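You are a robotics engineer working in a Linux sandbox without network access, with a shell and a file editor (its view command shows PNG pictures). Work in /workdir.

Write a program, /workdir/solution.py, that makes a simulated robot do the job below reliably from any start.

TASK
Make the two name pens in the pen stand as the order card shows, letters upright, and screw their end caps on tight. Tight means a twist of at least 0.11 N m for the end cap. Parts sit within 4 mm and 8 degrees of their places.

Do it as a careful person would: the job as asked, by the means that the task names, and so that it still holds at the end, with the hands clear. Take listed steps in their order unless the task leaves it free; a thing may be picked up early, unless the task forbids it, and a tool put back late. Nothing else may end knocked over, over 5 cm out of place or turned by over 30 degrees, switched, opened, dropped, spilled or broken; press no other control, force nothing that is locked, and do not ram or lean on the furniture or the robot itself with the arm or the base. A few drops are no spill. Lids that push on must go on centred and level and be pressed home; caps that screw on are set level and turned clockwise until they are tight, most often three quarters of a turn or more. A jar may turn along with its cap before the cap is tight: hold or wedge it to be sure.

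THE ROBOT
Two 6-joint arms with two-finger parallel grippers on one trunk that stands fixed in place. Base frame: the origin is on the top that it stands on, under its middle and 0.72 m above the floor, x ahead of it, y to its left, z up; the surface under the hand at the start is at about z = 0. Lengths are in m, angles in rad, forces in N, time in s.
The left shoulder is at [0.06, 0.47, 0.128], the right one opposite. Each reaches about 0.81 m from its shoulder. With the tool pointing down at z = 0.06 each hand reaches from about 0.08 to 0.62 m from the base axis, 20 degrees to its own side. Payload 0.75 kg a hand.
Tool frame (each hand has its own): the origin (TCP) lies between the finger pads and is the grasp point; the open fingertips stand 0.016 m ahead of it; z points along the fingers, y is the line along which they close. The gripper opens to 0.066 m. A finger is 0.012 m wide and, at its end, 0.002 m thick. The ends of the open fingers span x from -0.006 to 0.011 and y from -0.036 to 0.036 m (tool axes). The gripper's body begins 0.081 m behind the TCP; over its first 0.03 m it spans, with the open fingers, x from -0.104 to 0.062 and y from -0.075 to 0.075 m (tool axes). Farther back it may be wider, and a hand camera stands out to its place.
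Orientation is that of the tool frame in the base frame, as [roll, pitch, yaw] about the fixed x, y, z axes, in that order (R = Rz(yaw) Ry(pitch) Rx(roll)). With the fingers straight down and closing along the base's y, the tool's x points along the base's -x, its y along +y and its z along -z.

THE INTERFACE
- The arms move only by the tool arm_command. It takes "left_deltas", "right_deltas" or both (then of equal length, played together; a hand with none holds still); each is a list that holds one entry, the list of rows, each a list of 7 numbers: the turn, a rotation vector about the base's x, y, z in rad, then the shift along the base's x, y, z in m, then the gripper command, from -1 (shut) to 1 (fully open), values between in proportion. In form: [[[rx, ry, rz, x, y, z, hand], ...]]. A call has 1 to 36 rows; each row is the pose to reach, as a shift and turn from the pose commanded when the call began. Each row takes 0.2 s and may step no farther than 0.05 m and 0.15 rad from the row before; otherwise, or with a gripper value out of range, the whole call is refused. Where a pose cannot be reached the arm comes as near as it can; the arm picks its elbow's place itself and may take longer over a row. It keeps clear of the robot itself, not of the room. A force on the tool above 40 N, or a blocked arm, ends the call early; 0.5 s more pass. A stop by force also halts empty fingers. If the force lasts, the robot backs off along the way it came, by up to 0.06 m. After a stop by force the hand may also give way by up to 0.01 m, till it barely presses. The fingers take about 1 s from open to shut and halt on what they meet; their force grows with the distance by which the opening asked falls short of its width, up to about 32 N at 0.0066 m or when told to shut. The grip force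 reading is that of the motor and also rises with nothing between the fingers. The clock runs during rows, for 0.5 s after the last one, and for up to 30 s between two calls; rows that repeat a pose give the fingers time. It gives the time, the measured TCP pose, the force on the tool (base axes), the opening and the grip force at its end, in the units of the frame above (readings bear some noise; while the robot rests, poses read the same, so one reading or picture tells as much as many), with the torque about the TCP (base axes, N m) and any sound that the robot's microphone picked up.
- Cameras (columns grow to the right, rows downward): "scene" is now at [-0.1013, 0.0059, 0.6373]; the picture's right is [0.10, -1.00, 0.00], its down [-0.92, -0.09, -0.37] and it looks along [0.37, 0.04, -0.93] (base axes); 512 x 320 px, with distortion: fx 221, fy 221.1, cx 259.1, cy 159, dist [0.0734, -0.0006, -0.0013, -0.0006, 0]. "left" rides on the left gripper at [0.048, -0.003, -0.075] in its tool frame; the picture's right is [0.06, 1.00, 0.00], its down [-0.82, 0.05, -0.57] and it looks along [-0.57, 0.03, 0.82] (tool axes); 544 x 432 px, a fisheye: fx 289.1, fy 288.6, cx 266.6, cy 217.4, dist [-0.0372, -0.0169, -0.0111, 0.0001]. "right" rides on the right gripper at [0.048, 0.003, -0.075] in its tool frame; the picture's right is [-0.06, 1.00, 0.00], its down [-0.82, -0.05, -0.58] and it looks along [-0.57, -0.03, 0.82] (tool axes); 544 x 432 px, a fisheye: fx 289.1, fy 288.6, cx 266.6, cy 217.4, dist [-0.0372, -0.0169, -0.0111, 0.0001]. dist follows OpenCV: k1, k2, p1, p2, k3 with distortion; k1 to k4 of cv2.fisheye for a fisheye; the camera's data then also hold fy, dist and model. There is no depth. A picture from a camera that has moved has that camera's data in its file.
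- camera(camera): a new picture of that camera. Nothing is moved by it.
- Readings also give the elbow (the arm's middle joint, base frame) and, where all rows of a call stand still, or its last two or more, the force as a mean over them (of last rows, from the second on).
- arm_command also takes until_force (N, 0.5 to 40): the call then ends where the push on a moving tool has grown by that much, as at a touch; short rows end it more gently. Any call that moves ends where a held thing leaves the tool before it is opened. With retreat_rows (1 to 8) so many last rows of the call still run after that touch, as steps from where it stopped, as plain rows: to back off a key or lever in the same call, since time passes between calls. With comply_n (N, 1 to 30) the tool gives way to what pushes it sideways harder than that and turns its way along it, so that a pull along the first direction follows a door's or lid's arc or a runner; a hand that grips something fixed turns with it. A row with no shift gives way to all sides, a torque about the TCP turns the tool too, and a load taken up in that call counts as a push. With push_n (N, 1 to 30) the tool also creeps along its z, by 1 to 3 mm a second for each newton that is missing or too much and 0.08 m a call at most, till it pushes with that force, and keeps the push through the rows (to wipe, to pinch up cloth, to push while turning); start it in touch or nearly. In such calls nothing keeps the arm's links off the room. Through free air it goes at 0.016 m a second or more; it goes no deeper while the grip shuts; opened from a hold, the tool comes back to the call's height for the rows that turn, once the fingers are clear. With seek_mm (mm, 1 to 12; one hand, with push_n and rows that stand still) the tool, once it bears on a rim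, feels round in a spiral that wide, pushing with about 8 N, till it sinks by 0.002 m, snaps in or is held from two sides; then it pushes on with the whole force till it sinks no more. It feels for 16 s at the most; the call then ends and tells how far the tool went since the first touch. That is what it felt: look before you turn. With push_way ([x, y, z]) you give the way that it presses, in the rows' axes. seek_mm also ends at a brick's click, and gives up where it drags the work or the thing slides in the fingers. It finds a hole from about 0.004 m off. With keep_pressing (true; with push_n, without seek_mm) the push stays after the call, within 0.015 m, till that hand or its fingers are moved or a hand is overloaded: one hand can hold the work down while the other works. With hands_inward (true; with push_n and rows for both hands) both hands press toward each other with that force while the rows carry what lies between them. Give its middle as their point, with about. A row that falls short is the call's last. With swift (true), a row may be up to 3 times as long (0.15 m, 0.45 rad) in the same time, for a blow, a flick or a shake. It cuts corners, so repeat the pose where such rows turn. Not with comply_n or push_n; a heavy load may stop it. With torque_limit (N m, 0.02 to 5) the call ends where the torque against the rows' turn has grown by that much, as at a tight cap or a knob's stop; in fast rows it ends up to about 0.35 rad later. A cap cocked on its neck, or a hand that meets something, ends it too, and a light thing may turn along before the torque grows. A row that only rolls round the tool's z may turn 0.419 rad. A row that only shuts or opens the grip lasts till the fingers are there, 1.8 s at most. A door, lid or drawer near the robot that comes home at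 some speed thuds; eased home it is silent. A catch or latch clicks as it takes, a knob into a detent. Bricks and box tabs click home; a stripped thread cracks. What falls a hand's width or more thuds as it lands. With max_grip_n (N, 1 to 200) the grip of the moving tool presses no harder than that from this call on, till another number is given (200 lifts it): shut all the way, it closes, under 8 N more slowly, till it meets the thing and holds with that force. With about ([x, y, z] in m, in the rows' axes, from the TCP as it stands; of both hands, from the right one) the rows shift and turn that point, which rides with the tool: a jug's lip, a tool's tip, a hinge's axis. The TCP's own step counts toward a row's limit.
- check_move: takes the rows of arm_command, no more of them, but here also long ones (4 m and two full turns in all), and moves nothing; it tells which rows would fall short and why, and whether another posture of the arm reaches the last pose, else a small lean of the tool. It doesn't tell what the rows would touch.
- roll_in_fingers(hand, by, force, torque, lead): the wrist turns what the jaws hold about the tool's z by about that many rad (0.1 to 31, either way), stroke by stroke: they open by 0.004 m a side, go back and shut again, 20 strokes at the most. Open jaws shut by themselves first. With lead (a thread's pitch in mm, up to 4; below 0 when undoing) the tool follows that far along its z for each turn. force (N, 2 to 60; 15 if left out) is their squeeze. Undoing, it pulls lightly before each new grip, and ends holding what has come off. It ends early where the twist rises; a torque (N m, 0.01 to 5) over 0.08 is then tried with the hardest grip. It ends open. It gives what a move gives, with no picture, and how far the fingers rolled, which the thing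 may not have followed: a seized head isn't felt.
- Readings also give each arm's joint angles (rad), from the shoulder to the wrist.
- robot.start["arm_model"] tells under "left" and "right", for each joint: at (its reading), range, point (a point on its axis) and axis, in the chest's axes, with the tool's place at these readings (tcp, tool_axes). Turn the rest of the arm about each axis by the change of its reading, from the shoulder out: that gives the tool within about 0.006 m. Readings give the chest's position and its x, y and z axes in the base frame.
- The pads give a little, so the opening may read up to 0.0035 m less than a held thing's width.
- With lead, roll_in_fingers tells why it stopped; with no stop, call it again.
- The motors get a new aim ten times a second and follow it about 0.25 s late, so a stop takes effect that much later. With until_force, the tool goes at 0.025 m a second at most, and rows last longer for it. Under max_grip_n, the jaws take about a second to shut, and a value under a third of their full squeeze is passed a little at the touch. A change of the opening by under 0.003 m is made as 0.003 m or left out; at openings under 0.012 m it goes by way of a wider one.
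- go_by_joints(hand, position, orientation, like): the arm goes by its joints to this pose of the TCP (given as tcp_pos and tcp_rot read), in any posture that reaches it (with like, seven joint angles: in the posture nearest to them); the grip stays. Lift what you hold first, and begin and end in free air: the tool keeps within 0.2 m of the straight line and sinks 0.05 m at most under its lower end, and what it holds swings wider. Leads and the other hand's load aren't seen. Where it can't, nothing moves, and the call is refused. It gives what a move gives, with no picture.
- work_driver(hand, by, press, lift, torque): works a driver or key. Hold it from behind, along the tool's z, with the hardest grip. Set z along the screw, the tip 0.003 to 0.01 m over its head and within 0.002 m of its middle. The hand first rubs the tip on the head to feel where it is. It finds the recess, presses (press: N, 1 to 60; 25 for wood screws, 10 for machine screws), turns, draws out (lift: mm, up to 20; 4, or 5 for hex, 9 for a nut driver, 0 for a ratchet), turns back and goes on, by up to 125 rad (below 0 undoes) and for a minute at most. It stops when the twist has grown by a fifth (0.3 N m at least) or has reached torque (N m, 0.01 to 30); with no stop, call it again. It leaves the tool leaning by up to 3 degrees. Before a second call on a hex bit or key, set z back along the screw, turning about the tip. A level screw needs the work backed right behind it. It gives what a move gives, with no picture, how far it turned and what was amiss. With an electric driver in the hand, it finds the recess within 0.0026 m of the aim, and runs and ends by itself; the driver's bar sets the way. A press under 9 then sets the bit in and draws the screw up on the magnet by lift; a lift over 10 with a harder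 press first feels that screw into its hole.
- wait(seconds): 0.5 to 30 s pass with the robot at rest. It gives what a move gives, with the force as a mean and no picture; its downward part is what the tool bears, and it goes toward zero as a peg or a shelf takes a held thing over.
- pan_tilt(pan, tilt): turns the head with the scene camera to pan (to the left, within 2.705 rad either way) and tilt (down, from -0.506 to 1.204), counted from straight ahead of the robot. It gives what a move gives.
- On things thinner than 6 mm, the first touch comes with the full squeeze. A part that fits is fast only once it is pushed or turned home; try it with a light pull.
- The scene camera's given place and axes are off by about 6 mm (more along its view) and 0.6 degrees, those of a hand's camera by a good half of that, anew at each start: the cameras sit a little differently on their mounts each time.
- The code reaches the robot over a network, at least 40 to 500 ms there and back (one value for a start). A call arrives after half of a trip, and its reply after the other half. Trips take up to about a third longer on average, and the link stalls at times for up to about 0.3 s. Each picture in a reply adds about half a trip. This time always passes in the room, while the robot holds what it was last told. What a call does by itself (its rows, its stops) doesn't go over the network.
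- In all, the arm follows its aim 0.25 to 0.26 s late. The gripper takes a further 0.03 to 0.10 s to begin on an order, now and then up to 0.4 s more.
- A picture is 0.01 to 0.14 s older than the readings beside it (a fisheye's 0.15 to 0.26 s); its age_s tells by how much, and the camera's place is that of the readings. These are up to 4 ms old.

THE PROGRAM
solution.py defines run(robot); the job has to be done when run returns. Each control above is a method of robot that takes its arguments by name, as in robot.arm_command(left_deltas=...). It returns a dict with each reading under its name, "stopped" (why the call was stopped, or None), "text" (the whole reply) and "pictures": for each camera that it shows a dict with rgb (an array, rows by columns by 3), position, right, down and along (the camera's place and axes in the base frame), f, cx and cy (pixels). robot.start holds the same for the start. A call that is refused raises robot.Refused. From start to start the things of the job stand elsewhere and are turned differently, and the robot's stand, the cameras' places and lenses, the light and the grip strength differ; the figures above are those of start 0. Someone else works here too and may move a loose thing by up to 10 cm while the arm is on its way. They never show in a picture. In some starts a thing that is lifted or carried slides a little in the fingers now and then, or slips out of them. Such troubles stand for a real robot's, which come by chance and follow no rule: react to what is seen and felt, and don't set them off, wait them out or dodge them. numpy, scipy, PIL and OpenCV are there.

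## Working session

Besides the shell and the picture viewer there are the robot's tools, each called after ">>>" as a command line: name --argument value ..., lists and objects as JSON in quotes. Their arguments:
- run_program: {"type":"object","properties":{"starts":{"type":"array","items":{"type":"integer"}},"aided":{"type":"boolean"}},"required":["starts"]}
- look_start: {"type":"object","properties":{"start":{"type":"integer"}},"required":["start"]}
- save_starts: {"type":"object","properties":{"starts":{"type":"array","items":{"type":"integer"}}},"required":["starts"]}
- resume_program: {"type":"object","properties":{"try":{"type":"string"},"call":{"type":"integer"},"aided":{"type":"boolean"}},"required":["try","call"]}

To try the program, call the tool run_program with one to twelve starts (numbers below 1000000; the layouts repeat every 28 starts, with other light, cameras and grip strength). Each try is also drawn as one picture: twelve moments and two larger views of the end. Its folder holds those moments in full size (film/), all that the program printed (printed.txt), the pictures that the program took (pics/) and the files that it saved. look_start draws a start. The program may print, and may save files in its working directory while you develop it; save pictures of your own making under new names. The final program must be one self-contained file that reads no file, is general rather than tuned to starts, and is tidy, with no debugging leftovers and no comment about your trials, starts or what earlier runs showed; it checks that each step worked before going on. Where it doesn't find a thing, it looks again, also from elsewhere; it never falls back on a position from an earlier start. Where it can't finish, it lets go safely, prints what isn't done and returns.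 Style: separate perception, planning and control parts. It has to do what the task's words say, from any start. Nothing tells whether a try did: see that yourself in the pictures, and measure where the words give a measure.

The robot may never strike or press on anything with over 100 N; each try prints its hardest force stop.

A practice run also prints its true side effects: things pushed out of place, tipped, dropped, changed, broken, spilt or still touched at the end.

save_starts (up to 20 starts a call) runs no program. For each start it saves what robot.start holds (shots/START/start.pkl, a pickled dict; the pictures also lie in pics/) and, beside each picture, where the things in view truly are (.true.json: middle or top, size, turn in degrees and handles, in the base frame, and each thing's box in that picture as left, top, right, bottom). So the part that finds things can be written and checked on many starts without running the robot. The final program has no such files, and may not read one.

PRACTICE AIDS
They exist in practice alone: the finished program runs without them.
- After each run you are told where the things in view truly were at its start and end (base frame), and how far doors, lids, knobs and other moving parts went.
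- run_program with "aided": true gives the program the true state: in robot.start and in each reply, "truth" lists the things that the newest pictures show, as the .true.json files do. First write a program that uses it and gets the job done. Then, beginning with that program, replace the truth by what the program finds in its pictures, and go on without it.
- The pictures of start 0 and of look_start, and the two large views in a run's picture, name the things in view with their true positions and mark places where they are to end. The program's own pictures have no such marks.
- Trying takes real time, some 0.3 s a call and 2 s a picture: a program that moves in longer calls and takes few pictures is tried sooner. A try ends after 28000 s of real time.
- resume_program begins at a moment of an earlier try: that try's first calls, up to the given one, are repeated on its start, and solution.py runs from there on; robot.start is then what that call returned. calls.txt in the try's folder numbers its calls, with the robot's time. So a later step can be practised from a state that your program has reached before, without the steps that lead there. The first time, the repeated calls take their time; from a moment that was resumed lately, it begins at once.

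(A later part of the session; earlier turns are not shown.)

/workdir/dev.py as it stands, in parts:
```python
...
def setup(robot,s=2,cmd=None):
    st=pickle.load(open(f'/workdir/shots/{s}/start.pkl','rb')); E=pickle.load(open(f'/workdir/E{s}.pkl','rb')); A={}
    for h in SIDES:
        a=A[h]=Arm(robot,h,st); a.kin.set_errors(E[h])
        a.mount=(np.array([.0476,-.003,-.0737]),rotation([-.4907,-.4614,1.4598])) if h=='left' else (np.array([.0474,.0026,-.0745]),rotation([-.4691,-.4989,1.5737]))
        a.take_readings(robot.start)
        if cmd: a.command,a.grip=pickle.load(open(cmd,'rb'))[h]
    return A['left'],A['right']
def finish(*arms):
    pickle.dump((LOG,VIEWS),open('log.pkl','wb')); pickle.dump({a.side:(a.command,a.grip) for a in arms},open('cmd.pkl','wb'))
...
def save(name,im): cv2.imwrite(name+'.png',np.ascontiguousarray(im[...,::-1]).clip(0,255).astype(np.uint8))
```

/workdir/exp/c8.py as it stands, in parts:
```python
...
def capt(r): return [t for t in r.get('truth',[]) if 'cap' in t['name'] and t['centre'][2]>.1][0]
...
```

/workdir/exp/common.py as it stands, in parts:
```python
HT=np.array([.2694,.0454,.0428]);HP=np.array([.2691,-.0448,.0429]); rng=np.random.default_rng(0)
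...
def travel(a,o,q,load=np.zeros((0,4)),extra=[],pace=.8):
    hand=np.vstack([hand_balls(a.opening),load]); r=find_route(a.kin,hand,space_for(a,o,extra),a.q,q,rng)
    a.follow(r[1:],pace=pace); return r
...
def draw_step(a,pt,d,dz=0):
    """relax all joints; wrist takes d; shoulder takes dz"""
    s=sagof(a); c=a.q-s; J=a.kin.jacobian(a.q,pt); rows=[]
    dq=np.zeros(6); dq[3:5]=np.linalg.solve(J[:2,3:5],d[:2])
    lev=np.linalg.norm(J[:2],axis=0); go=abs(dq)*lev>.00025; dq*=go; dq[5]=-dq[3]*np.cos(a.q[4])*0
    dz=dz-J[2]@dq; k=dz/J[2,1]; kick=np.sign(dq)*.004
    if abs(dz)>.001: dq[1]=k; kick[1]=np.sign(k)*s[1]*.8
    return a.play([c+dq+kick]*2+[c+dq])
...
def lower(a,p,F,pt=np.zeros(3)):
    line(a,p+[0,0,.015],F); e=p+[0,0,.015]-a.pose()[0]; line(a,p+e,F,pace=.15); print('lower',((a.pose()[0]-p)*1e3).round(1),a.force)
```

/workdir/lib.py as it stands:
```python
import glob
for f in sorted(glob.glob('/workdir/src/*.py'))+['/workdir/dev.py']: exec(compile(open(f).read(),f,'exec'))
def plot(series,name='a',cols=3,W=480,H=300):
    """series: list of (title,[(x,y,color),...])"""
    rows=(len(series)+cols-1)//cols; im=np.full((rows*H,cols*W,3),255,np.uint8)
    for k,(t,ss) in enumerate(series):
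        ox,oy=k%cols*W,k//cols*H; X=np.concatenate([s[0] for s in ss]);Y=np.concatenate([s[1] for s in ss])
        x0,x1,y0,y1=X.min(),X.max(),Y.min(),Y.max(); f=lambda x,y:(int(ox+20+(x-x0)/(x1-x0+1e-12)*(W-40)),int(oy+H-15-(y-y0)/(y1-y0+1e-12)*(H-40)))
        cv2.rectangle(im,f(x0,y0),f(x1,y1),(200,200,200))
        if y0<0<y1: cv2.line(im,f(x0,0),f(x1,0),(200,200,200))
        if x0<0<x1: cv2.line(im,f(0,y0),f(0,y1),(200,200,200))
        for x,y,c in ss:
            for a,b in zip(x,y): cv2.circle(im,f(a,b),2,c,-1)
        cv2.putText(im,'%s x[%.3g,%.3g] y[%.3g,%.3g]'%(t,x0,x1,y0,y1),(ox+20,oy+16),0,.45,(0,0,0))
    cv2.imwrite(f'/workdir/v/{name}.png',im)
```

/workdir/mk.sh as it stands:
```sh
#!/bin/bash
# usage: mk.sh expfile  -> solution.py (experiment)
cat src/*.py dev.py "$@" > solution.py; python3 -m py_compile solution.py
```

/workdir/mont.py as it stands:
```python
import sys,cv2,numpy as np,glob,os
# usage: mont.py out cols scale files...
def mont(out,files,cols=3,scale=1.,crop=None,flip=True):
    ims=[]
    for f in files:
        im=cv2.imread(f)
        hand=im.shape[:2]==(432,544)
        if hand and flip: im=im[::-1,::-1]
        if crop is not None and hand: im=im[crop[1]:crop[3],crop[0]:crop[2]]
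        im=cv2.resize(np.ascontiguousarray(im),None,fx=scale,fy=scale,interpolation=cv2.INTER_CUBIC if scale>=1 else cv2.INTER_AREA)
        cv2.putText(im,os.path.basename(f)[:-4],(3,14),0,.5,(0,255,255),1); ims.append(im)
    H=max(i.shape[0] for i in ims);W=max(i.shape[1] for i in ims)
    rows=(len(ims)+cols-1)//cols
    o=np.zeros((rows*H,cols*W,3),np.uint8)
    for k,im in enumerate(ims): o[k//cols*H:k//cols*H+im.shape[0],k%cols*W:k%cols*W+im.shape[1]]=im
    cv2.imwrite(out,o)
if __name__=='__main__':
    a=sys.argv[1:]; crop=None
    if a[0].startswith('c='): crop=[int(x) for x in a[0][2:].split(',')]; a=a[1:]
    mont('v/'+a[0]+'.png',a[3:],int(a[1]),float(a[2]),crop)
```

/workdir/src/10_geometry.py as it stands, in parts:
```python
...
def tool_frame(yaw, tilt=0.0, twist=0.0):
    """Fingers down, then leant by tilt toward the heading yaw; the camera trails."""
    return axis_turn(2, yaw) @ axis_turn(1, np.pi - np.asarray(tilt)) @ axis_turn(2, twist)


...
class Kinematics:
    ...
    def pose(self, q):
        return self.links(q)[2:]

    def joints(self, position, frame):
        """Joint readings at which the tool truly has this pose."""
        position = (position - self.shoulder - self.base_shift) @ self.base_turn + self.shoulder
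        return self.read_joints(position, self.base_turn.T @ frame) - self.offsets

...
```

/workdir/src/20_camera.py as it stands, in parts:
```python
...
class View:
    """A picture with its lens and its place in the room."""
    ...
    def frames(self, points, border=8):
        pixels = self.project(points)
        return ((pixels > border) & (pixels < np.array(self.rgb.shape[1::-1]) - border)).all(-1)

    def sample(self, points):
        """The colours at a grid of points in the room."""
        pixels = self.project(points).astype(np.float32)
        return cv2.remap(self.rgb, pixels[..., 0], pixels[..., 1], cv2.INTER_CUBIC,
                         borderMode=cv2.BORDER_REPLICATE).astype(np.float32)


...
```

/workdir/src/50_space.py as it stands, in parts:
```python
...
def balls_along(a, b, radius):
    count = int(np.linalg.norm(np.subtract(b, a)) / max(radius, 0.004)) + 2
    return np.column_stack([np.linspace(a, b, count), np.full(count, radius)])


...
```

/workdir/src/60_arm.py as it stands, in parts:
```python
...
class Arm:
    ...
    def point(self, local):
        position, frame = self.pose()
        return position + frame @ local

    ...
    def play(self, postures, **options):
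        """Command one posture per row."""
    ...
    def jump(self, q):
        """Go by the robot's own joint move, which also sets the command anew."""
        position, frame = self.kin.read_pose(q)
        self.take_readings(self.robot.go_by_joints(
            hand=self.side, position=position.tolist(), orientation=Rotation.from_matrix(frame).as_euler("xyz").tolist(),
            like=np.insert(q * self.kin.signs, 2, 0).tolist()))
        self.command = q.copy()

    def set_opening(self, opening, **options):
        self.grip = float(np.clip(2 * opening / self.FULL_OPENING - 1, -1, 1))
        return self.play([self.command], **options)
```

>>> resume_program --try "031_start2" --call 130 --aided true

```text
start 2: the program crashed; ended at 145 s after 3 calls; force stops 0; side effects: none; picture: runs/033_start2/film.png
truly, at the start (base frame, m): teal pen middle [0.302, -0.265, 0.006], turned 180.0 degrees; letter bead middle [0.365, 0.041, 0.008], turned 6.0 degrees; letter bead middle [0.287, 0.193, 0.008], turned -123.0 degrees; letter bead middle [0.274, 0.147, 0.008], turned -139.0 degrees; letter bead middle [0.163, 0.142, 0.008], turned 24.0 degrees; letter bead middle [0.362, 0.081, 0.008], turned 112.0 degrees; letter bead middle [0.38, -0.049, 0.008], turned -133.0 degrees; pink round bead middle [0.123, -0.031, 0.007], turned 83.0 degrees; purple pen middle [0.376, -0.255, 0.006], turned -179.0 degrees; yellow round bead middle [0.435, 0.027, 0.011], turned 15.0 degrees; letter bead middle [0.336, 0.289, 0.008], turned 173.0 degrees; letter bead middle [0.108, 0.288, 0.008], turned -69.0 degrees; letter bead middle [0.405, 0.157, 0.008], turned 41.0 degrees; letter bead middle [0.275, -0.134, 0.008], turned -150.0 degrees; yellow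 round bead middle [0.448, -0.118, 0.011], turned 35.0 degrees; end cap middle [0.105, -0.269, 0.007], turned 154.0 degrees
truly, at the end (base frame, m): teal pen middle [0.271, 0.043, 0.099], turned -177.0 degrees; letter bead middle [0.365, 0.041, 0.008], turned 6.0 degrees; letter bead middle [0.287, 0.193, 0.008], turned -123.0 degrees; letter bead middle [0.274, 0.147, 0.008], turned -139.0 degrees; letter bead middle [0.163, 0.142, 0.008], turned 24.0 degrees; letter bead middle [0.362, 0.081, 0.008], turned 112.0 degrees; letter bead middle [0.38, -0.049, 0.008], turned -133.0 degrees; pink round bead middle [0.123, -0.031, 0.007], turned 83.0 degrees; purple pen middle [0.376, -0.255, 0.006], turned -179.0 degrees; yellow round bead middle [0.435, 0.027, 0.011], turned 15.0 degrees; letter bead middle [0.336, 0.289, 0.008], turned 173.0 degrees; letter bead middle [0.108, 0.288, 0.008], turned -69.0 degrees; letter bead middle [0.405, 0.157, 0.008], turned 41.0 degrees; letter bead middle [0.275, -0.134, 0.008], turned -150.0 degrees; yellow round bead middle [0.448, -0.118, 0.011], turned 35.0 degrees; end cap middle [0.105, -0.269, 0.007], turned 154.0 degrees
Traceback (most recent call last):
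  File "solution.py", line 654, in run
    robot.pan_tilt(pan=0.,tilt=.45); F=tool_frame(-1.2,0,-2.2); line(L,L.pose()[0]+[0,.13,0],F,pace=.8); C=np.array(capt(robot.camera(camera='scene'))['centre']); print(C)
                                                                                                                    ~~~~^^^^^^^^^^^^^^^^^^^^^^^^^^^^^^
  File "solution.py", line 648, in capt
    def capt(r): return [t for t in r.get('truth',[]) if 'cap' in t['name'] and t['centre'][2]>.1][0]
                        ~~~~~~~~~~~~~~~~~~~~~~~~~~~~~~~~~~~~~~~~~~~~~~~~~~~~~~~~~~~~~~~~~~~~~~~~~~^^^
IndexError: list index out of range
```

```bash
cd /workdir; python3 - <<'EOF'
s=open('exp/c8.py').read()
s=s.replace("C=np.array(capt(robot.camera(camera='scene'))['centre']); print(C)","""
    for pan,tilt in ((0,.45),(0,.2),(.8,.5),(-.8,.5)):
        robot.pan_tilt(pan=pan,tilt=tilt)
        for c in ('left','right','scene'): r=robot.camera(camera=c); print(c,len(r['truth']),[t['centre'] for t in r['truth'] if 'cap' in t['name']])
        if any('cap' in t['name'] and t['centre'][2]>.1 for t in r['truth']): break
    C=np.array(capt(r)['centre'])""").replace("pace=.8); \n","pace=.8)\n")
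open('exp/c8.py','w').write(s)
EOF
./mk.sh exp/common.py exp/c8.py
```

```text
(no output)
```

>>> resume_program --try "031_start2" --call 130 --aided true

```text
start 2: the program ran to its end; ended at 180 s after 30 calls; force stops 0; side effects: none; picture: runs/034_start2/film.png
truly, at the start (base frame, m): teal pen middle [0.302, -0.265, 0.006], turned 180.0 degrees; letter bead middle [0.365, 0.041, 0.008], turned 6.0 degrees; letter bead middle [0.287, 0.193, 0.008], turned -123.0 degrees; letter bead middle [0.274, 0.147, 0.008], turned -139.0 degrees; letter bead middle [0.163, 0.142, 0.008], turned 24.0 degrees; letter bead middle [0.362, 0.081, 0.008], turned 112.0 degrees; letter bead middle [0.38, -0.049, 0.008], turned -133.0 degrees; pink round bead middle [0.123, -0.031, 0.007], turned 83.0 degrees; purple pen middle [0.376, -0.255, 0.006], turned -179.0 degrees; yellow round bead middle [0.435, 0.027, 0.011], turned 15.0 degrees; letter bead middle [0.336, 0.289, 0.008], turned 173.0 degrees; letter bead middle [0.108, 0.288, 0.008], turned -69.0 degrees; letter bead middle [0.405, 0.157, 0.008], turned 41.0 degrees; letter bead middle [0.275, -0.134, 0.008], turned -150.0 degrees; yellow round bead middle [0.448, -0.118, 0.011], turned 35.0 degrees; end cap middle [0.105, -0.269, 0.007], turned 154.0 degrees
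truly, at the end (base frame, m): teal pen middle [0.272, 0.041, 0.099], turned 52.0 degrees; letter bead middle [0.365, 0.041, 0.008], turned 6.0 degrees; letter bead middle [0.287, 0.193, 0.008], turned -123.0 degrees; letter bead middle [0.274, 0.147, 0.008], turned -139.0 degrees; letter bead middle [0.163, 0.142, 0.008], turned 24.0 degrees; letter bead middle [0.362, 0.081, 0.008], turned 112.0 degrees; letter bead middle [0.38, -0.049, 0.008], turned -133.0 degrees; purple pen middle [0.376, -0.255, 0.006], turned -179.0 degrees; yellow round bead middle [0.435, 0.027, 0.011], turned 15.0 degrees; letter bead middle [0.336, 0.289, 0.008], turned 173.0 degrees; letter bead middle [0.108, 0.288, 0.008], turned -69.0 degrees; letter bead middle [0.405, 0.157, 0.008], turned 41.0 degrees; yellow round bead middle [0.448, -0.118, 0.011], turned 35.0 degrees; end cap middle [0.274, 0.035, 0.197], turned -57.0 degrees; order card middle [0.61, 0.067, 0.133], turned -93.0 degrees
left 16 [[0.105, -0.269, 0.007]]
right 16 [[0.105, -0.269, 0.007]]
scene 15 [[0.273, 0.04, 0.198]]
lower [-0.1 -0.4 -1. ] [  5.  -11.5   3.5]
tw -2.07 d -0.004 T -0.01 w 30.3 cap [273  40 198] in hand [ 0.8 -0.2 10.5] yaw -26 tilt 2 pen -177
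grip tw -2.07 d -0.005 T -0.01 w 12.2 cap [273  39 198] in hand [-1.3 -3.4 10.4] yaw -9 tilt 2 pen -180
tw -0.88 d 0.009 T 0.05 w 12.2 cap [276  40 198] in hand [-4.5 -1.  10.6] yaw -76 tilt 3 pen 160
tw 0.32 d 0.005 T 0.03 w 12.2 cap [277  39 198] in hand [-4.1  3.6 10.6] yaw -145 tilt 3 pen 162
tw 1.52 d 0.010 T 0.03 w 12.2 cap [275  40 198] in hand [ 0.6  3.  10.8] yaw 146 tilt 3 pen 160
tw 2.72 d 0.007 T 0.03 w 12.2 cap [275  41 199] in hand [ 2.2 -0.8 10.7] yaw 77 tilt 2 pen 148
grip tw -2.07 d -0.000 T 0.02 w 0.0 cap [265  35 197] in hand [13.2  2.8 15.3] yaw -10 tilt 4 pen 128
tw -0.87 d 0.003 T 0.01 w 0.0 cap [264  38 197] in hand [10.4 -6.9 13.6] yaw -3 tilt 3 pen 134
tw 0.32 d 0.007 T -0.01 w 0.0 cap [263  39 197] in hand [-2.  -8.5 14.9] yaw -1 tilt 3 pen 136
tw 1.52 d 0.005 T -0.01 w 0.0 cap [263  39 197] in hand [-8.7 -2.6 14.5] yaw -1 tilt 3 pen 136
tw 2.72 d 0.007 T -0.01 w 0.0 cap [263  39 197] in hand [-5.1  7.4 14.4] yaw -1 tilt 3 pen 136
grip tw -2.06 d -0.009 T -0.06 w 11.8 cap [268  35 197] in hand [ 8.4 -3.4 15.9] yaw -138 tilt 4 pen 124
tw -0.87 d 0.001 T -0.01 w 11.8 cap [267  43 198] in hand [ 5.1 -1.5 15.7] yaw 152 tilt 1 pen 103
tw 0.32 d 0.009 T 0.03 w 11.8 cap [272  49 197] in hand [ 6.9  2.8 16.7] yaw 83 tilt 2 pen 49
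tw 1.52 d 0.012 T 0.06 w 11.8 cap [275  43 197] in hand [11.1  3.2 16.4] yaw 13 tilt 2 pen 51
tw 2.72 d 0.010 T 0.06 w 11.8 cap [275  35 197] in hand [12.9 -0.9 16. ] yaw -57 tilt 4 pen 51
```

```bash
cd /workdir; tail -1 runs/030_start2/calls.txt; cat > exp/c9.py <<'EOF'
def twist(a,by,step=.4,**o):
    n=int(np.ceil(abs(by)/step)); return a.play([a.command+np.eye(6)[5]*by*(i+1)/n for i in range(n)],**o)
def capt(r): return [t for t in r.get('truth',[]) if 'cap' in t['name'] and t['centre'][2]>.1][0]
DL=tool_frame(-1.2,0,-2.2)@[-.0001,-.0036,0]
def tr(a):
    r=a.reply; c=capt(r); p=[t for t in r.get('truth',[]) if 'teal' in t['name']][0]; P,F=a.pose()
    return 'tw %.2f d %.3f T %.2f w %.1f cap %s in hand %s yaw %d tilt %d pen %d'%(a.q[5],a.command[5]-a.q[5],r[a.side+'_torque'][2],a.opening*1e3,(np.array(c['centre'])*1e3).astype(int),(F.T@(c['centre']-P-DL)*1e3).round(1),c['yaw'],c['tilt'],p['yaw'])
def run(robot):
    L,R=setup(robot,2,'/workdir/runs/030_start2/cmd.pkl'); L.jump(L.q); print(DL)
    robot.pan_tilt(pan=0,tilt=.45); r=robot.camera(camera='scene'); C=np.array(capt(r)['centre'])-DL; pen=[balls_along(HT,C+[0,0,.005],.01)]
    F=tool_frame(-1.2,0,-2.2); mid=np.array([.0015,0,.011]); L.grip=0; travel(L,R,L.kin.joints(C+[0,0,.04]-F@mid,F),extra=pen); lower(L,C-F@mid,F)
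    for s in range(4):
        for k in range(6):
            e=np.array(capt(L.reply)['centre'])-DL-L.point(mid)
            if np.linalg.norm(e[:2])<.0008 and abs(e[2])<.0015: break
            draw_step(L,mid,e,e[2])
        print('open',tr(L)); L.set_opening(0); print('grip',tr(L))
        for k in range(6):
            r=twist(L,.6); print(tr(L))
            if r['stopped']: return finish(L,R)
        L.set_opening(.034); twist(L,-3.6)
    finish(L,R)
EOF
./mk.sh exp/common.py exp/c9.py
```

```text
264 380.2 s camera
```

>>> resume_program --try "030_start2" --call 264 --aided true

```text
start 2: the program ran to its end; ended at 427 s after 37 calls; force stops 1, the hardest at 40 N; side effects: bead pen0 is still touched; bead cap1 is still touched; picture: runs/035_start2/film.png
truly, at the start (base frame, m): teal pen middle [0.302, -0.265, 0.006], turned 180.0 degrees; letter bead middle [0.365, 0.041, 0.008], turned 6.0 degrees; letter bead middle [0.287, 0.193, 0.008], turned -123.0 degrees; letter bead middle [0.274, 0.147, 0.008], turned -139.0 degrees; letter bead middle [0.163, 0.142, 0.008], turned 24.0 degrees; letter bead middle [0.362, 0.081, 0.008], turned 112.0 degrees; letter bead middle [0.38, -0.049, 0.008], turned -133.0 degrees; pink round bead middle [0.123, -0.031, 0.007], turned 83.0 degrees; purple pen middle [0.376, -0.255, 0.006], turned -179.0 degrees; yellow round bead middle [0.435, 0.027, 0.011], turned 15.0 degrees; letter bead middle [0.336, 0.289, 0.008], turned 173.0 degrees; letter bead middle [0.108, 0.288, 0.008], turned -69.0 degrees; letter bead middle [0.405, 0.157, 0.008], turned 41.0 degrees; letter bead middle [0.275, -0.134, 0.008], turned -150.0 degrees; yellow round bead middle [0.448, -0.118, 0.011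], turned 35.0 degrees; end cap middle [0.105, -0.269, 0.007], turned 154.0 degrees
truly, at the end (base frame, m): teal pen middle [0.271, 0.043, 0.099], turned -150.0 degrees; letter bead middle [0.287, 0.193, 0.008], turned -123.0 degrees; letter bead middle [0.274, 0.147, 0.008], turned -139.0 degrees; letter bead middle [0.38, -0.049, 0.008], turned -133.0 degrees; purple pen middle [0.376, -0.255, 0.006], turned -179.0 degrees; yellow round bead middle [0.435, 0.027, 0.011], turned 15.0 degrees; letter bead middle [0.336, 0.289, 0.008], turned 173.0 degrees; letter bead middle [0.405, 0.157, 0.008], turned 41.0 degrees; letter bead middle [0.275, -0.134, 0.008], turned -150.0 degrees; yellow round bead middle [0.448, -0.118, 0.011], turned 35.0 degrees; end cap middle [0.272, 0.041, 0.196], turned 157.0 degrees; order card middle [0.61, 0.067, 0.133], turned -93.0 degrees
3 w 32.9 cap [269  41 196] in hand [ 1.1  0.6 10.5] yaw 162 tilt 1 pen -144
grip tw -2.08 d -0.002 T -0.04 w 12.6 cap [269  41 196] in hand [ 1.4  0.2 10.4] yaw 163 tilt 2 pen -144
tw -1.51 d 0.028 T 0.19 w 12.9 cap [269  42 196] in hand [ 2.1  0.3 10.7] yaw 156 tilt 1 pen -149
tw -0.91 d 0.032 T 0.31 w 12.6 cap [268  44 196] in hand [ 2.8  0.6 10.9] yaw 155 tilt 1 pen -150
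tw -0.30 d 0.016 T 0.10 w 12.2 cap [268  43 196] in hand [ 2.5 -0.2 11. ] yaw 156 tilt 1 pen -150
tw 0.31 d 0.009 T 0.10 w 12.9 cap [269  43 196] in hand [ 1.8  0.  11. ] yaw 155 tilt 1 pen -151
tw 0.90 d 0.022 T 0.12 w 12.9 cap [270  42 196] in hand [ 0.4 -0.4 11. ] yaw 155 tilt 1 pen -151
tw 1.49 d 0.033 T 0.23 w 12.6 cap [271  42 196] in hand [-0.3  0.2 10.9] yaw 154 tilt 1 pen -151
open tw -2.07 d 0.001 T -0.01 w 34.4 cap [270  42 196] in hand [ 1.7  0.4 11. ] yaw 156 tilt 1 pen -150
grip tw -2.07 d 0.001 T -0.02 w 12.9 cap [270  42 196] in hand [ 1.9 -0.1 11. ] yaw 156 tilt 1 pen -150
tw -1.50 d 0.028 T 0.18 w 12.9 cap [270  43 196] in hand [ 3.1 -0.  11.2] yaw 155 tilt 1 pen -150
tw -0.91 d 0.035 T 0.29 w 12.6 cap [269  44 196] in hand [ 3.9  0.2 11.2] yaw 155 tilt 1 pen -150
tw -0.28 d 0.012 T 0.11 w 12.2 cap [268  45 197] in hand [ 2.9 -0.1 10.2] yaw 156 tilt 1 pen -150
tw 0.32 d 0.011 T 0.04 w 12.9 cap [270  44 196] in hand [ 1.  -0.  11.1] yaw 155 tilt 0 pen -151
tw 0.91 d 0.023 T 0.16 w 12.9 cap [271  43 196] in hand [-1.3  0.3 11.1] yaw 155 tilt 1 pen -151
tw 1.50 d 0.029 T 0.18 w 12.6 cap [271  43 196] in hand [-2.2  0.3 11.1] yaw 155 tilt 1 pen -150
open tw -2.07 d -0.000 T -0.02 w 34.4 cap [271  43 196] in hand [ 2.1 -0.4 11.4] yaw 156 tilt 1 pen -150
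grip tw -2.07 d -0.000 T 0.02 w 12.9 cap [271  43 196] in hand [ 1.7 -0.1 11.4] yaw 156 tilt 1 pen -150
tw -1.49 d 0.026 T 0.19 w 12.9 cap [270  43 196] in hand [ 3.3 -0.4 11.4] yaw 155 tilt 1 pen -150
tw -0.90 d 0.036 T 0.22 w 12.6 cap [269  45 196] in hand [ 3.1  0.2 11.8] yaw 155 tilt 0 pen -150
tw -0.28 d 0.017 T 0.06 w 12.2 cap [269  45 196] in hand [ 2.1  0.3 11.6] yaw 156 tilt 0 pen -150
tw 0.33 d 0.007 T 0.09 w 12.6 cap [271  43 196] in hand [-0.4  0.4 11.5] yaw 155 tilt 1 pen -151
tw 0.91 d 0.020 T 0.10 w 12.9 cap [271  42 196] in hand [-2.9 -0.1 11.4] yaw 155 tilt 1 pen -151
STOP stops so far: 1, the hardest at 40 N | stopped in row 2 (left hand): the held thing left the tool; the commanded pose is now the measured one
tw 1.30 d 0.000 T -0.02 w 0.0 cap [272  41 196] in hand [-9.8  1.7 12.2] yaw 157 tilt 1 pen -150
```

```bash
cd /workdir; head -3 runs/035_start2/printed.txt; cat old/an3.py | head -60; cat old/an6.py; python3 mont.py a 4 1 $(for s in 1 3 5 7 9 11 13 15 17 19 21 23; do echo shots/$s/pics/000_scene.png; done)
```

```text
[ 0.0031 -0.0019  0.    ]
lower [ 0.7 -1.3 -0.3] [ 4.5 -8.7  1.4]
open tw -2.08 d -0.002 T -0.03 w 32.9 cap [269  41 196] in hand [ 1.1  0.6 10.5] yaw 162 tilt 1 pen -144
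from geo0 import *
import sys
def blobs(c):
    im=cv2.GaussianBlur(c['rgb'].astype(np.float32),(0,0),.7); R,G,B=im[...,0],im[...,1],im[...,2]
    wood=(R>G)&(G>B*1.1)&(R>90); w=np.median(im[wood],0)
    br=(B+2)/(R+2)/(w[2]/w[0]); gr=(G+2)/(R+2)/(w[1]/w[0])
    out=[]
    for kind,m in (('letter',(br>1.27)&(br<1.9)&(R>w[0]*.6)),('yellow',(br<.55)&(R>w[0]*.55)&(gr>.88)),('pink',(gr<.8)&(br>.9)&(br<1.4)&(R>w[0]*.6))):
        m=cv2.morphologyEx(m.astype(np.uint8),cv2.MORPH_CLOSE,np.ones((3,3),np.uint8))
        for k in cv2.findContours(m,cv2.RETR_EXTERNAL,cv2.CHAIN_APPROX_NONE)[0]:
            hull=cv2.convexHull(k); M=cv2.moments(hull)
            if 30<M['m00']<4000: out.append((kind,M['m10']/M['m00'],M['m01']/M['m00'],M['m00']))
    return out
if __name__=='__main__':
  run=sys.argv[1]; s=int(run.split('start')[1])
  T=[t for t in truth(s) if 'bead' in t['name']]; X=np.array([t['centre'] for t in T]); X[:,2]=[t['size'][2]/2 for t in T]; kinds=[t['name'].split()[0] for t in T]
  P=pics(run); res=[]
  for n,(h,c,r,cmd) in enumerate(P):
    b=blobs(c); p0=np.array(c['position']);R0=camR(c)
    if not b: continue
    U=np.array([x[1:3] for x in b]); A=np.array([x[3] for x in b])
    exp=np.array([{'letter':1.45*.015**2,'yellow':.026*.024*.8,'pink':.018*.016*.8}[k] for k in kinds])*(c['f']/np.linalg.norm(X-p0,axis=1))**2
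    ok=np.array([[k==x[0] for x in b] for k in kinds])&(A[None]/exp[:,None]>.65)&(A[None]/exp[:,None]<1.5)
    best=None
    u0=proj(c,X)
    for i,j in zip(*np.nonzero(ok&(np.linalg.norm(u0[:,None]-U[None],axis=2)<45))):
      for roll in(-.05,0,.05):
        d=U[j]-u0[i]; x=np.array([d[1]/289,-d[0]/289,roll,0,0,0])
        for it,th in enumerate((14,9,6,4)):
            u=proj(c,X,p0+x[3:],R0@Rot.from_rotvec(x[:3]).as_matrix()); D=np.linalg.norm(u[:,None]-U[None],axis=2)+1e3*~ok
            I=np.nonzero(D.min(1)<th)[0]; J=D.argmin(1)[I]
            if len(I)<3: break
            sol=least_squares(lambda x:np.r_[(proj(c,X[I],p0+x[3:],R0@Rot.from_rotvec(x[:3]).as_matrix())-U[J]).ravel(),x[3:]/.02],x,method='lm'); x=sol.x
        else:
            sc=len(I)-sol.cost*.03
            if best is None or sc>best[0]: best=(sc,x,I,J,sol)
    if best is None: print(n,'none'); continue
    sc,x,I,J,sol=best
    res.append((n,h,I,U[J],x))
    sd=np.sqrt(np.diag(np.linalg.inv(sol.jac.T@sol.jac)))
    print(n,h,len(I),'rms %.2f'%np.sqrt(sol.cost/len(I)),'rot',np.degrees(x[:3]).round(1),'pos',(x[3:]*1e3).round(1),'sd',np.degrees(sd[:3]).max().round(1),(sd[3:].max()*1e3).round(1),'q',np.array(r[h+'_joint angles'])[[0,1,3,4,5,6]].round(2))
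  pickle.dump((X,res),open(run+'/pnp.pkl','wb'))
from geo0 import *
ims=[];S={}
for s in range(28):
    st=pickle.load(open(f'shots/{s}/start.pkl','rb')); c=st['pictures']['scene']; p=np.array(c['position']);R=camR(c)
    tv=topview(c,p,R,z=.043,x=(.1,.45),y=(-.3,.35),res=.002).astype(np.float32)
    best=None
    for a in np.radians(np.arange(-30,31,2)):
        u,v=np.meshgrid(np.arange(-40,41)*.002,np.arange(-14,15)*.002); 
        X=u*np.cos(a)-v*np.sin(a);Y=u*np.sin(a)+v*np.cos(a)
        t=np.zeros(X.shape+(3,),np.float32)+(190,135,75)
        t[np.hypot(abs(X)-.045,Y)<.007]=(40,25,10); t[(abs(X+.064)<.004)&(abs(Y)<.015)]=(50,160,145); t[(abs(X-.064)<.004)&(abs(Y)<.015)]=(135,70,150)
        m=cv2.matchTemplate(tv,cv2.GaussianBlur(t.astype(np.float32),(0,0),1),cv2.TM_CCOEFF_NORMED); _,mx,_,l=cv2.minMaxLoc(m)
        if best is None or mx>best[0]: best=(mx,.45-(l[1]+14)*.002,.35-(l[0]+40)*.002,a)
    mx,x,y,a=best; d=np.array([np.sin(a),np.cos(a)])*-.045*np.array([1,-1]); te=np.array([x,y])+d;pu=np.array([x,y])-d
    L=np.array([.06,.47]);Rr=np.array([.06,-.47]); n=np.linalg.norm
    print(s,'%.2f  %.3f %.3f %5.1f'%(mx,x,y,np.degrees(a)),'teal L %.3f R %.3f  purple L %.3f R %.3f'%(n(te-L),n(te-Rr),n(pu-L),n(pu-Rr)))
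    im=topview(c,p,R,z=.005,x=(-.12,.7),y=(-.6,.6),res=.004)[...,::-1].copy(); cv2.putText(im,str(s),(3,14),0,.5,(0,0,255),2); ims.append(im[:205,:300])
ims+=[ims[0]*0]*2
cv2.imwrite('v/a.png',np.vstack([np.hstack(ims[i*5:i*5+5]) for i in range(6)]))
```

View /workdir/v/a.png

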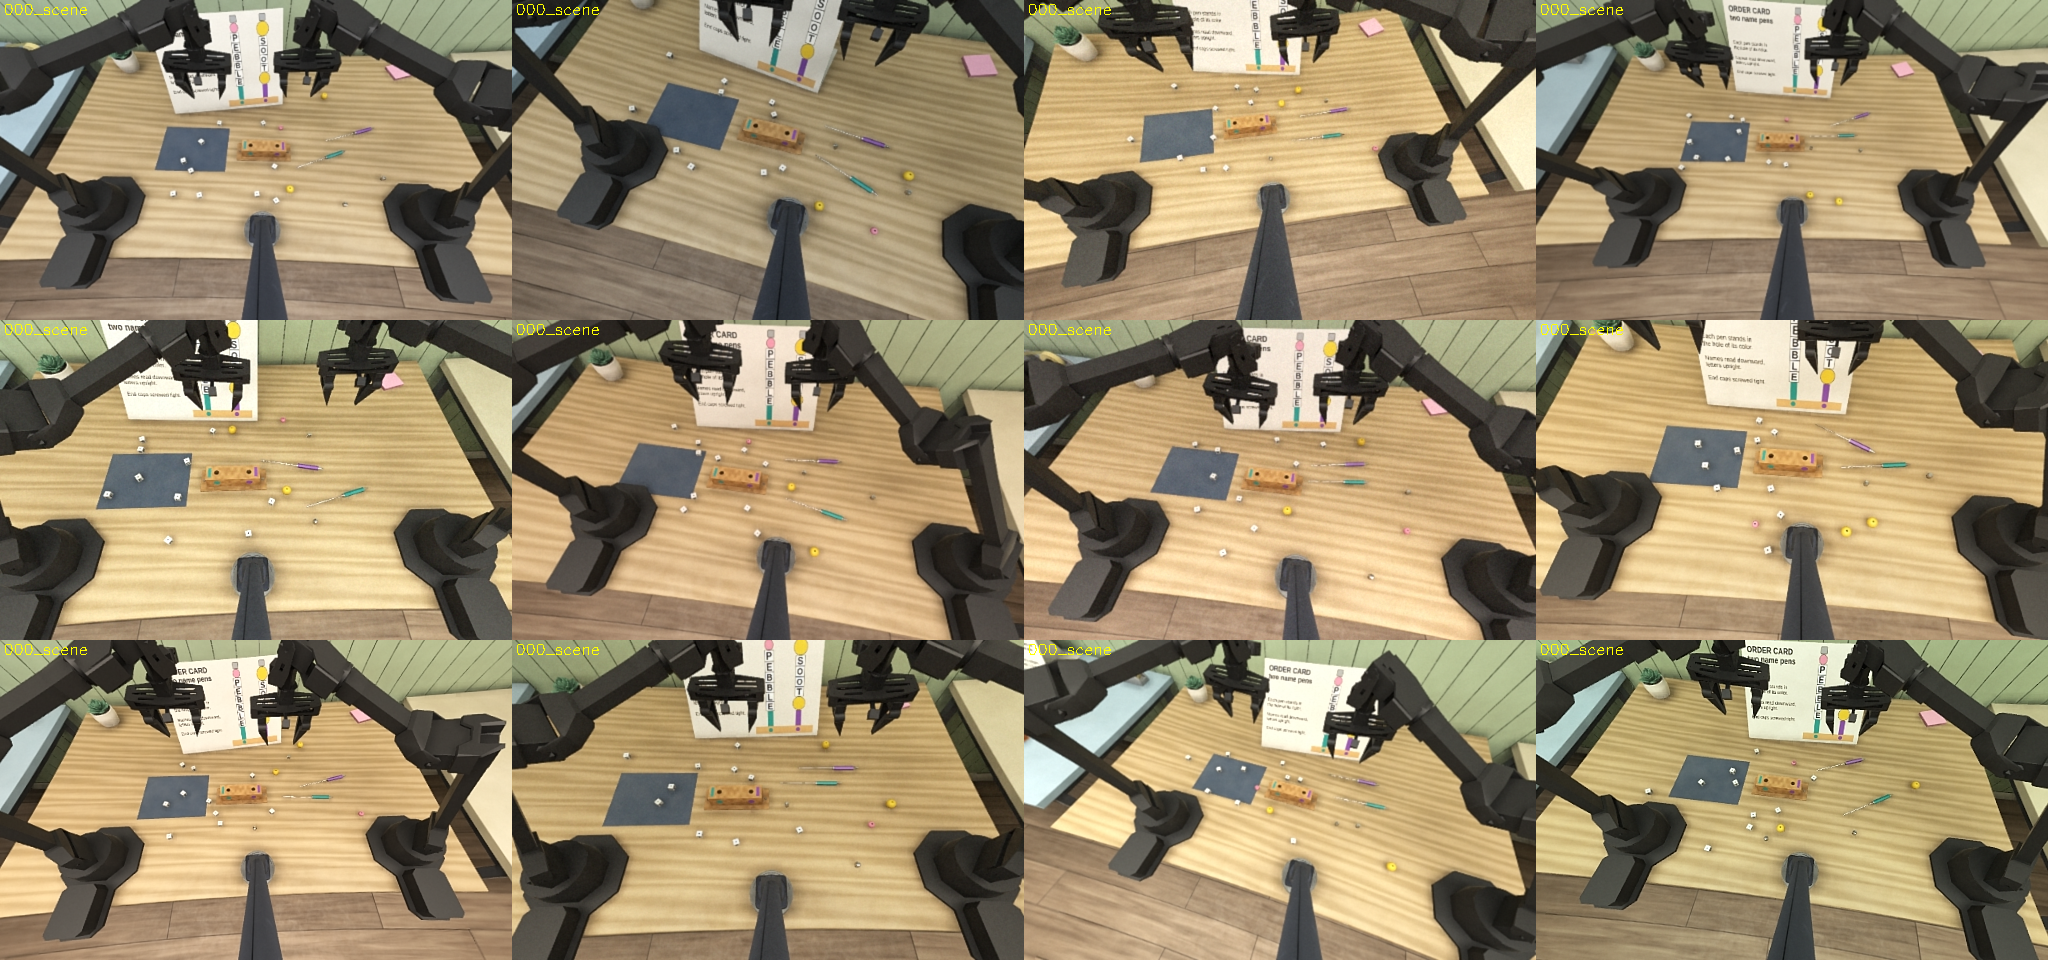

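```bash
cd /workdir; cat > t_col.py <<'EOF'
from lib import *
import json
def wood_of(v):
    g=np.stack(np.meshgrid(np.linspace(0,.42,40),np.linspace(-.4,.4,70),[0.]),-1)[:,:,0]
    c=v.sample(g)[v.frames(g)]; c=c[(c[:,0]>c[:,1])&(c[:,1]>1.08*c[:,2])&(c[:,0]>80)]
    return np.median(c,0)
if __name__=='__main__':
  crops={}; W=[]
  for s in range(28):
    st=pickle.load(open(f'shots/{s}/start.pkl','rb'))
    for cam in ('scene','left','right'):
        v=View(st['pictures'][cam]); w=wood_of(v); W.append(w)
        for t in json.load(open(f'shots/{s}/pics/000_{cam}.true.json'))['things']:
            b=t.get('box') or t.get('box_in_picture') or [t[k] for k in t if 'box' in k][0]
            cx,cy=(b[0]+b[2])/2,(b[1]+b[3])/2; h=max(b[2]-b[0],b[3]-b[1])*1.1+2
            M=np.array([[2*h/64,0,cx-h],[0,2*h/64,cy-h]]); c=cv2.warpAffine(v.rgb,M,(64,64),flags=cv2.WARP_INVERSE_MAP|cv2.INTER_CUBIC)
            if cam!='scene': c=c[::-1,::-1]
            crops.setdefault((t['name'],cam=='scene'),[]).append(c*np.array([190,160,110])/w)
  W=np.array(W); print(W.min(0),W.max(0),np.log(W[:,1]/W[:,0]).std(),np.log(W[:,2]/W[:,0]).std(),W.mean(0))
  rows=[]
  for k,n in ((('end cap',True),2),(('end cap',False),2),(('letter bead',True),1),(('letter bead',False),2),(('pink round bead',True),1),(('pink round bead',False),1),(('yellow round bead',False),1)):
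    c=crops[k]; print(k,len(c)); c=c[::max(1,len(c)//(26*n))][:26*n]; c+=[c[0]*0]*(26*n-len(c))
    for i in range(n): rows.append(np.hstack(c[26*i:26*i+26]))
  save('v/a',np.vstack(rows))
EOF
python3 t_col.py
```

```text
Traceback (most recent call last):
  File "/workdir/t_col.py", line 14, in <module>
    b=t.get('box') or t.get('box_in_picture') or [t[k] for k in t if 'box' in k][0]
                                                 ~~~~~~~~~~~~~~~~~~~~~~~~~~~~~~~^^^
IndexError: list index out of range
```

View /workdir/v/a.png

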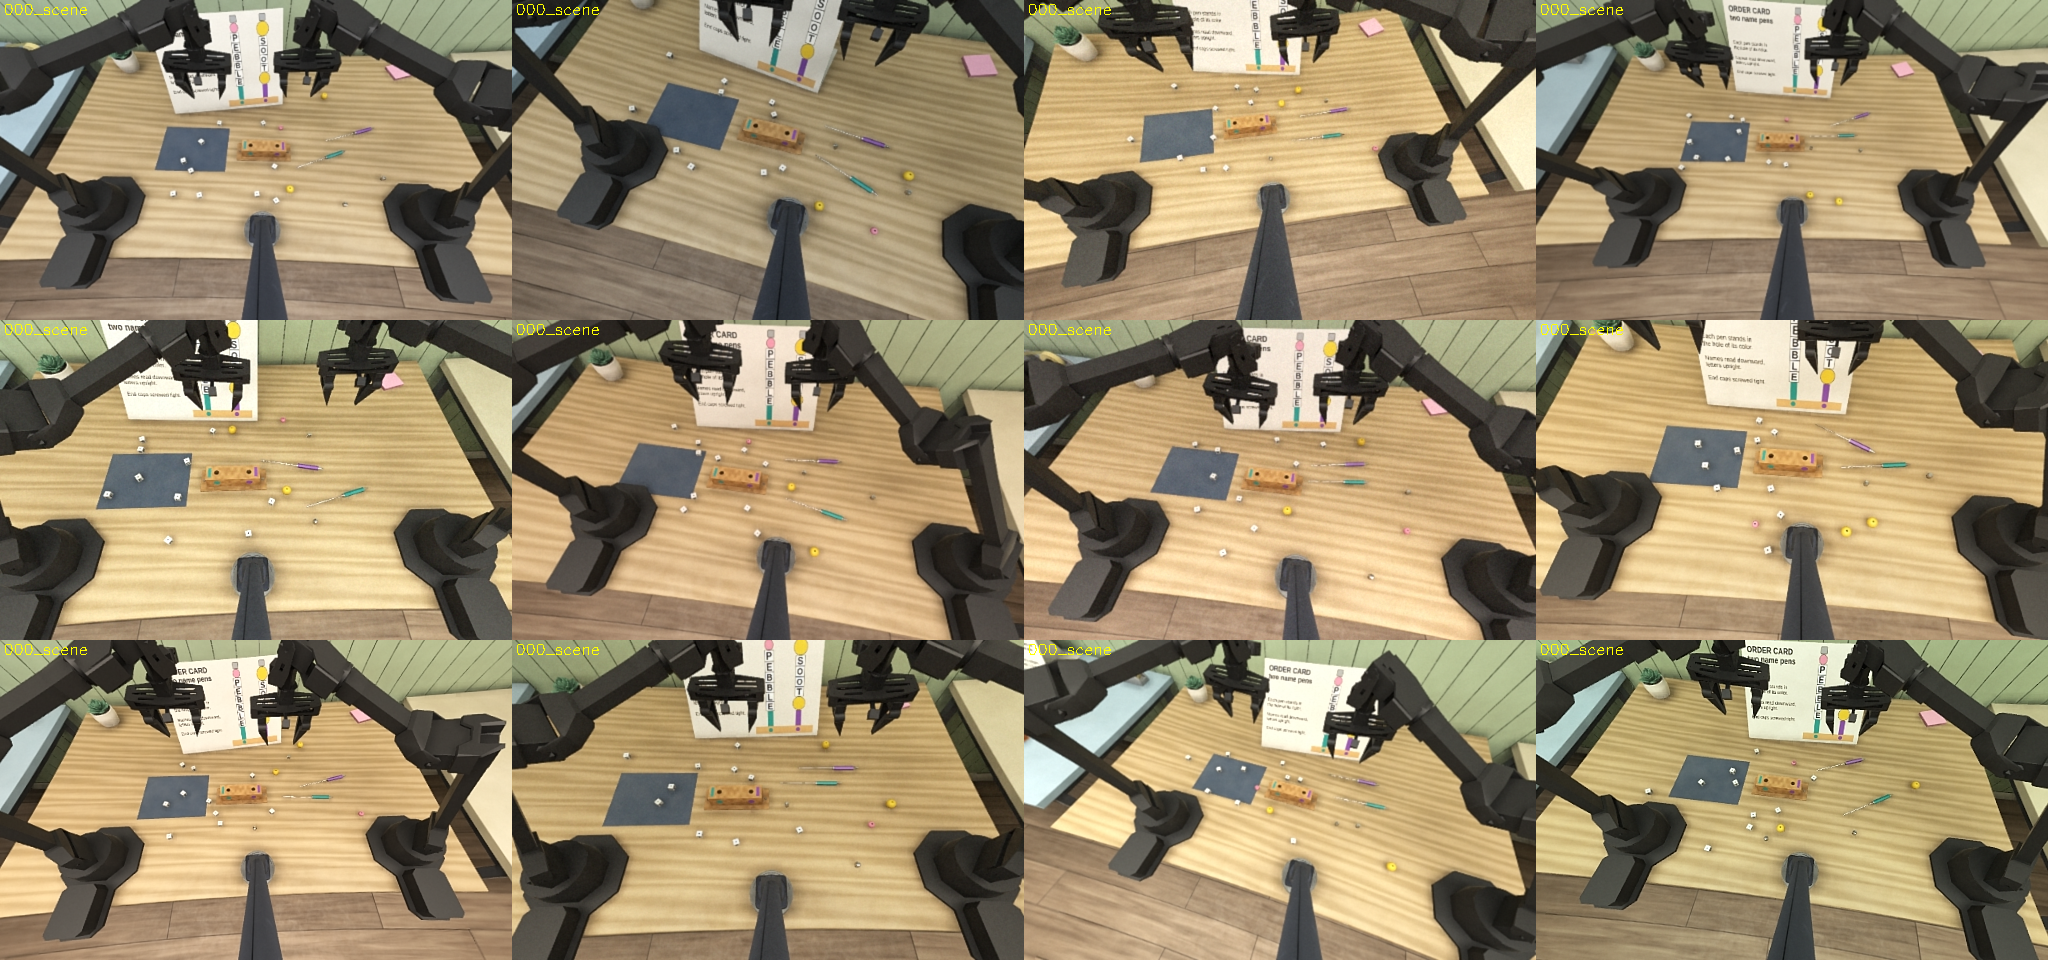

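```bash
cd /workdir; python3 -c "
import json
d=json.load(open('shots/3/pics/000_left.true.json')); print({k:(v if k!='things' else v[:2]) for k,v in d.items()})"
```

```text
{'time_s': 0.0, 'things': [{'name': 'teal pen', 'centre': [0.16, -0.124, 0.006], 'size': [0.013, 0.011, 0.19], 'yaw': 158.0, 'tilt': 90, 'foot_top_z': [-0.003, 0.014], 'box': [6, -58, 147, 62]}, {'name': 'letter bead', 'centre': [0.197, 0.517, 0.008], 'size': [0.015, 0.015, 0.015], 'yaw': 28.0, 'tilt': 0, 'foot_top_z': [0.0, 0.015], 'box': [494, 77, 511, 97]}]}
```

```bash
cd /workdir; sed -i "s/b=t.get('box') or .*/b=t.get('box')\n            if not b: continue/" t_col.py; python3 t_col.py && echo ok
```

```text
[159. 141.  94.] [251. 221. 167.] 0.031507097 0.0652919 [197.9345 169.5595 120.7083]
('end cap', True) 23
('end cap', False) 38
('letter bead', True) 279
('letter bead', False) 448
('pink round bead', True) 24
('pink round bead', False) 41
('yellow round bead', False) 78
ok
```

View /workdir/v/a.png

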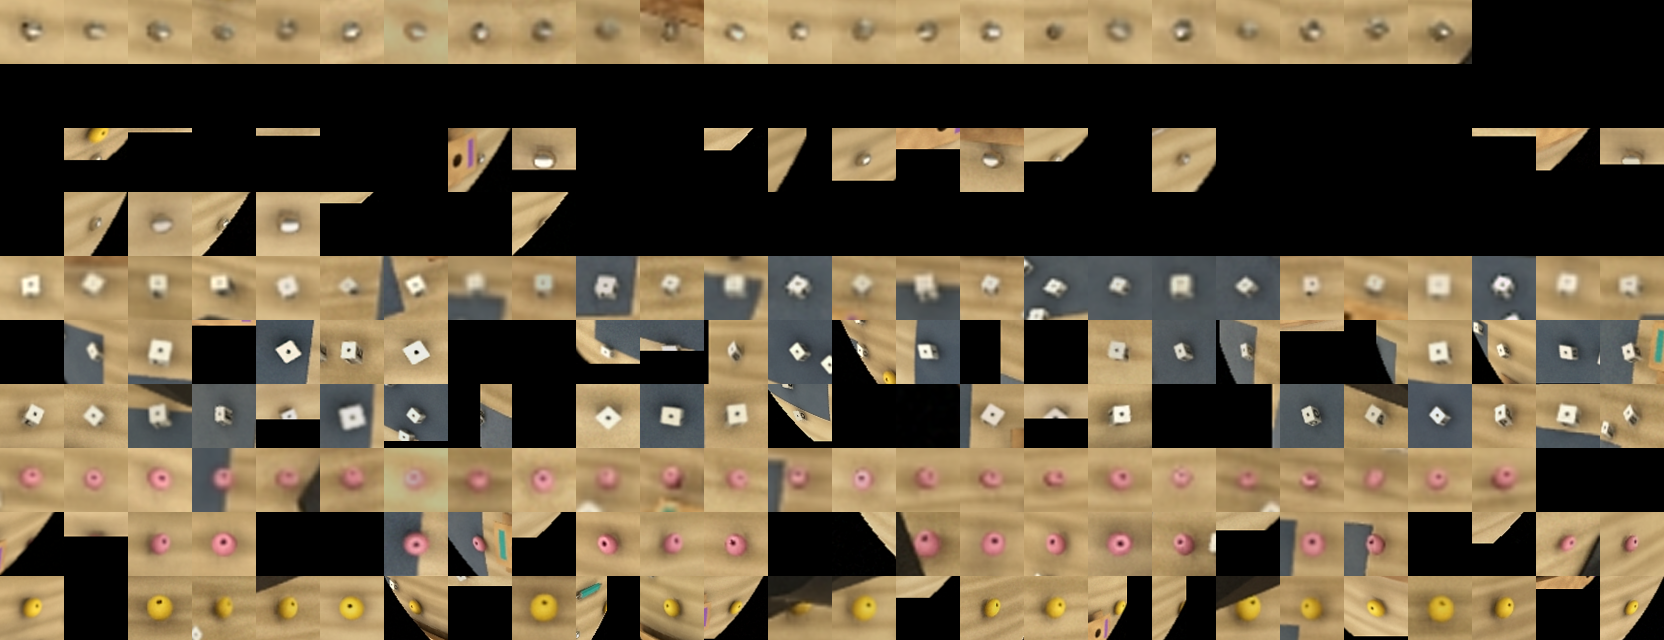

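```bash
cd /workdir; python3 - <<'EOF'
import json,pickle,numpy as np
for s in range(28):
    for cam in ('scene','left','right'):
        for t in json.load(open(f'shots/{s}/pics/000_{cam}.true.json'))['things']:
            if not any(k in t['name'] for k in ('bead','pen','cap')): print(s,cam,t)
    if s<28: c=pickle.load(open(f'shots/{s}/start.pkl','rb')); p=c['pictures']['scene']; print(s,np.round(p['position'],3),round(p['f']),np.round(c['head pan, tilt'],2),end=' | ')
print(list(c.keys()), [k for k in p])
EOF
```

```text
0 [-0.101  0.006  0.637] 221 [0.1  1.19] | 1 [-0.093  0.003  0.644] 207 [0.04 1.09] | 2 [-0.095  0.007  0.642] 252 [0.11 1.11] | 3 [-0.103  0.016  0.638] 246 [0.26 1.18] | 4 [-0.096  0.004  0.641] 226 [0.06 1.12] | 5 [-0.103 -0.009  0.637] 200 [-0.15  1.2 ] | 6 [-0.1   -0.02   0.641] 258 [-0.32  1.13] | 7 [-0.097 -0.     0.641] 186 [-0.    1.13] | 8 [-0.103  0.01   0.637] 245 [0.16 1.2 ] | 9 [-0.092 -0.002  0.646] 252 [-0.03  1.06] | 10 [-0.092 -0.01   0.646] 262 [-0.14  1.05] | 11 [-0.094  0.008  0.644] 226 [0.13 1.09] | 12 [-0.093  0.022  0.648] 231 [0.32 1.03] | 13 [-0.09   0.009  0.648] 232 [0.13 1.03] | 14 [-0.101  0.004  0.638] 206 [0.06 1.18] | 15 [-0.1    0.005  0.639] 252 [0.08 1.17] | 16 [-0.087 -0.011  0.651] 191 [-0.15  0.99] | 17 [-0.093 -0.003  0.644] 195 [-0.04  1.08] | 18 [-0.094 -0.011  0.644] 198 [-0.16  1.08] | 19 [-0.092 -0.     0.645] 245 [-0.    1.06] | 20 [-0.096 -0.007  0.642] 209 [-0.1   1.11] | 21 [-0.094  0.02   0.646] 202 [0.3  1.06] | 22 [-0.092  0.015  0.646] 235 [0.22 1.05] | 23 [-0.094  0.009  0.644] 212 [0.13 1.09] | 24 [-0.1    0.017  0.64 ] 213 [0.27 1.14] | 25 [-0.091 -0.     0.646] 235 [-0.01  1.05] | 26 [-0.099 -0.012  0.64 ] 231 [-0.19  1.15] | 27 [-0.093  0.002  0.644] 201 [0.02 1.08] | ['stopped', 'text', 't',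 'left_tcp_pos', 'left_tcp_rot', 'left_contact_force', 'left_torque', 'left_grip_width', 'left_grip_force', 'left_joint angles', 'left_elbow', 'right_tcp_pos', 'right_tcp_rot', 'right_contact_force', 'right_torque', 'right_grip_width', 'right_grip_force', 'right_joint angles', 'right_elbow', 'chest position', 'chest axes', 'head pan, tilt', 'pictures', 'arm_model'] ['position', 'right', 'down', 'along', 'f', 'cx', 'cy', 'fy', 'dist', 'model', 'age_s', 'rgb']
```

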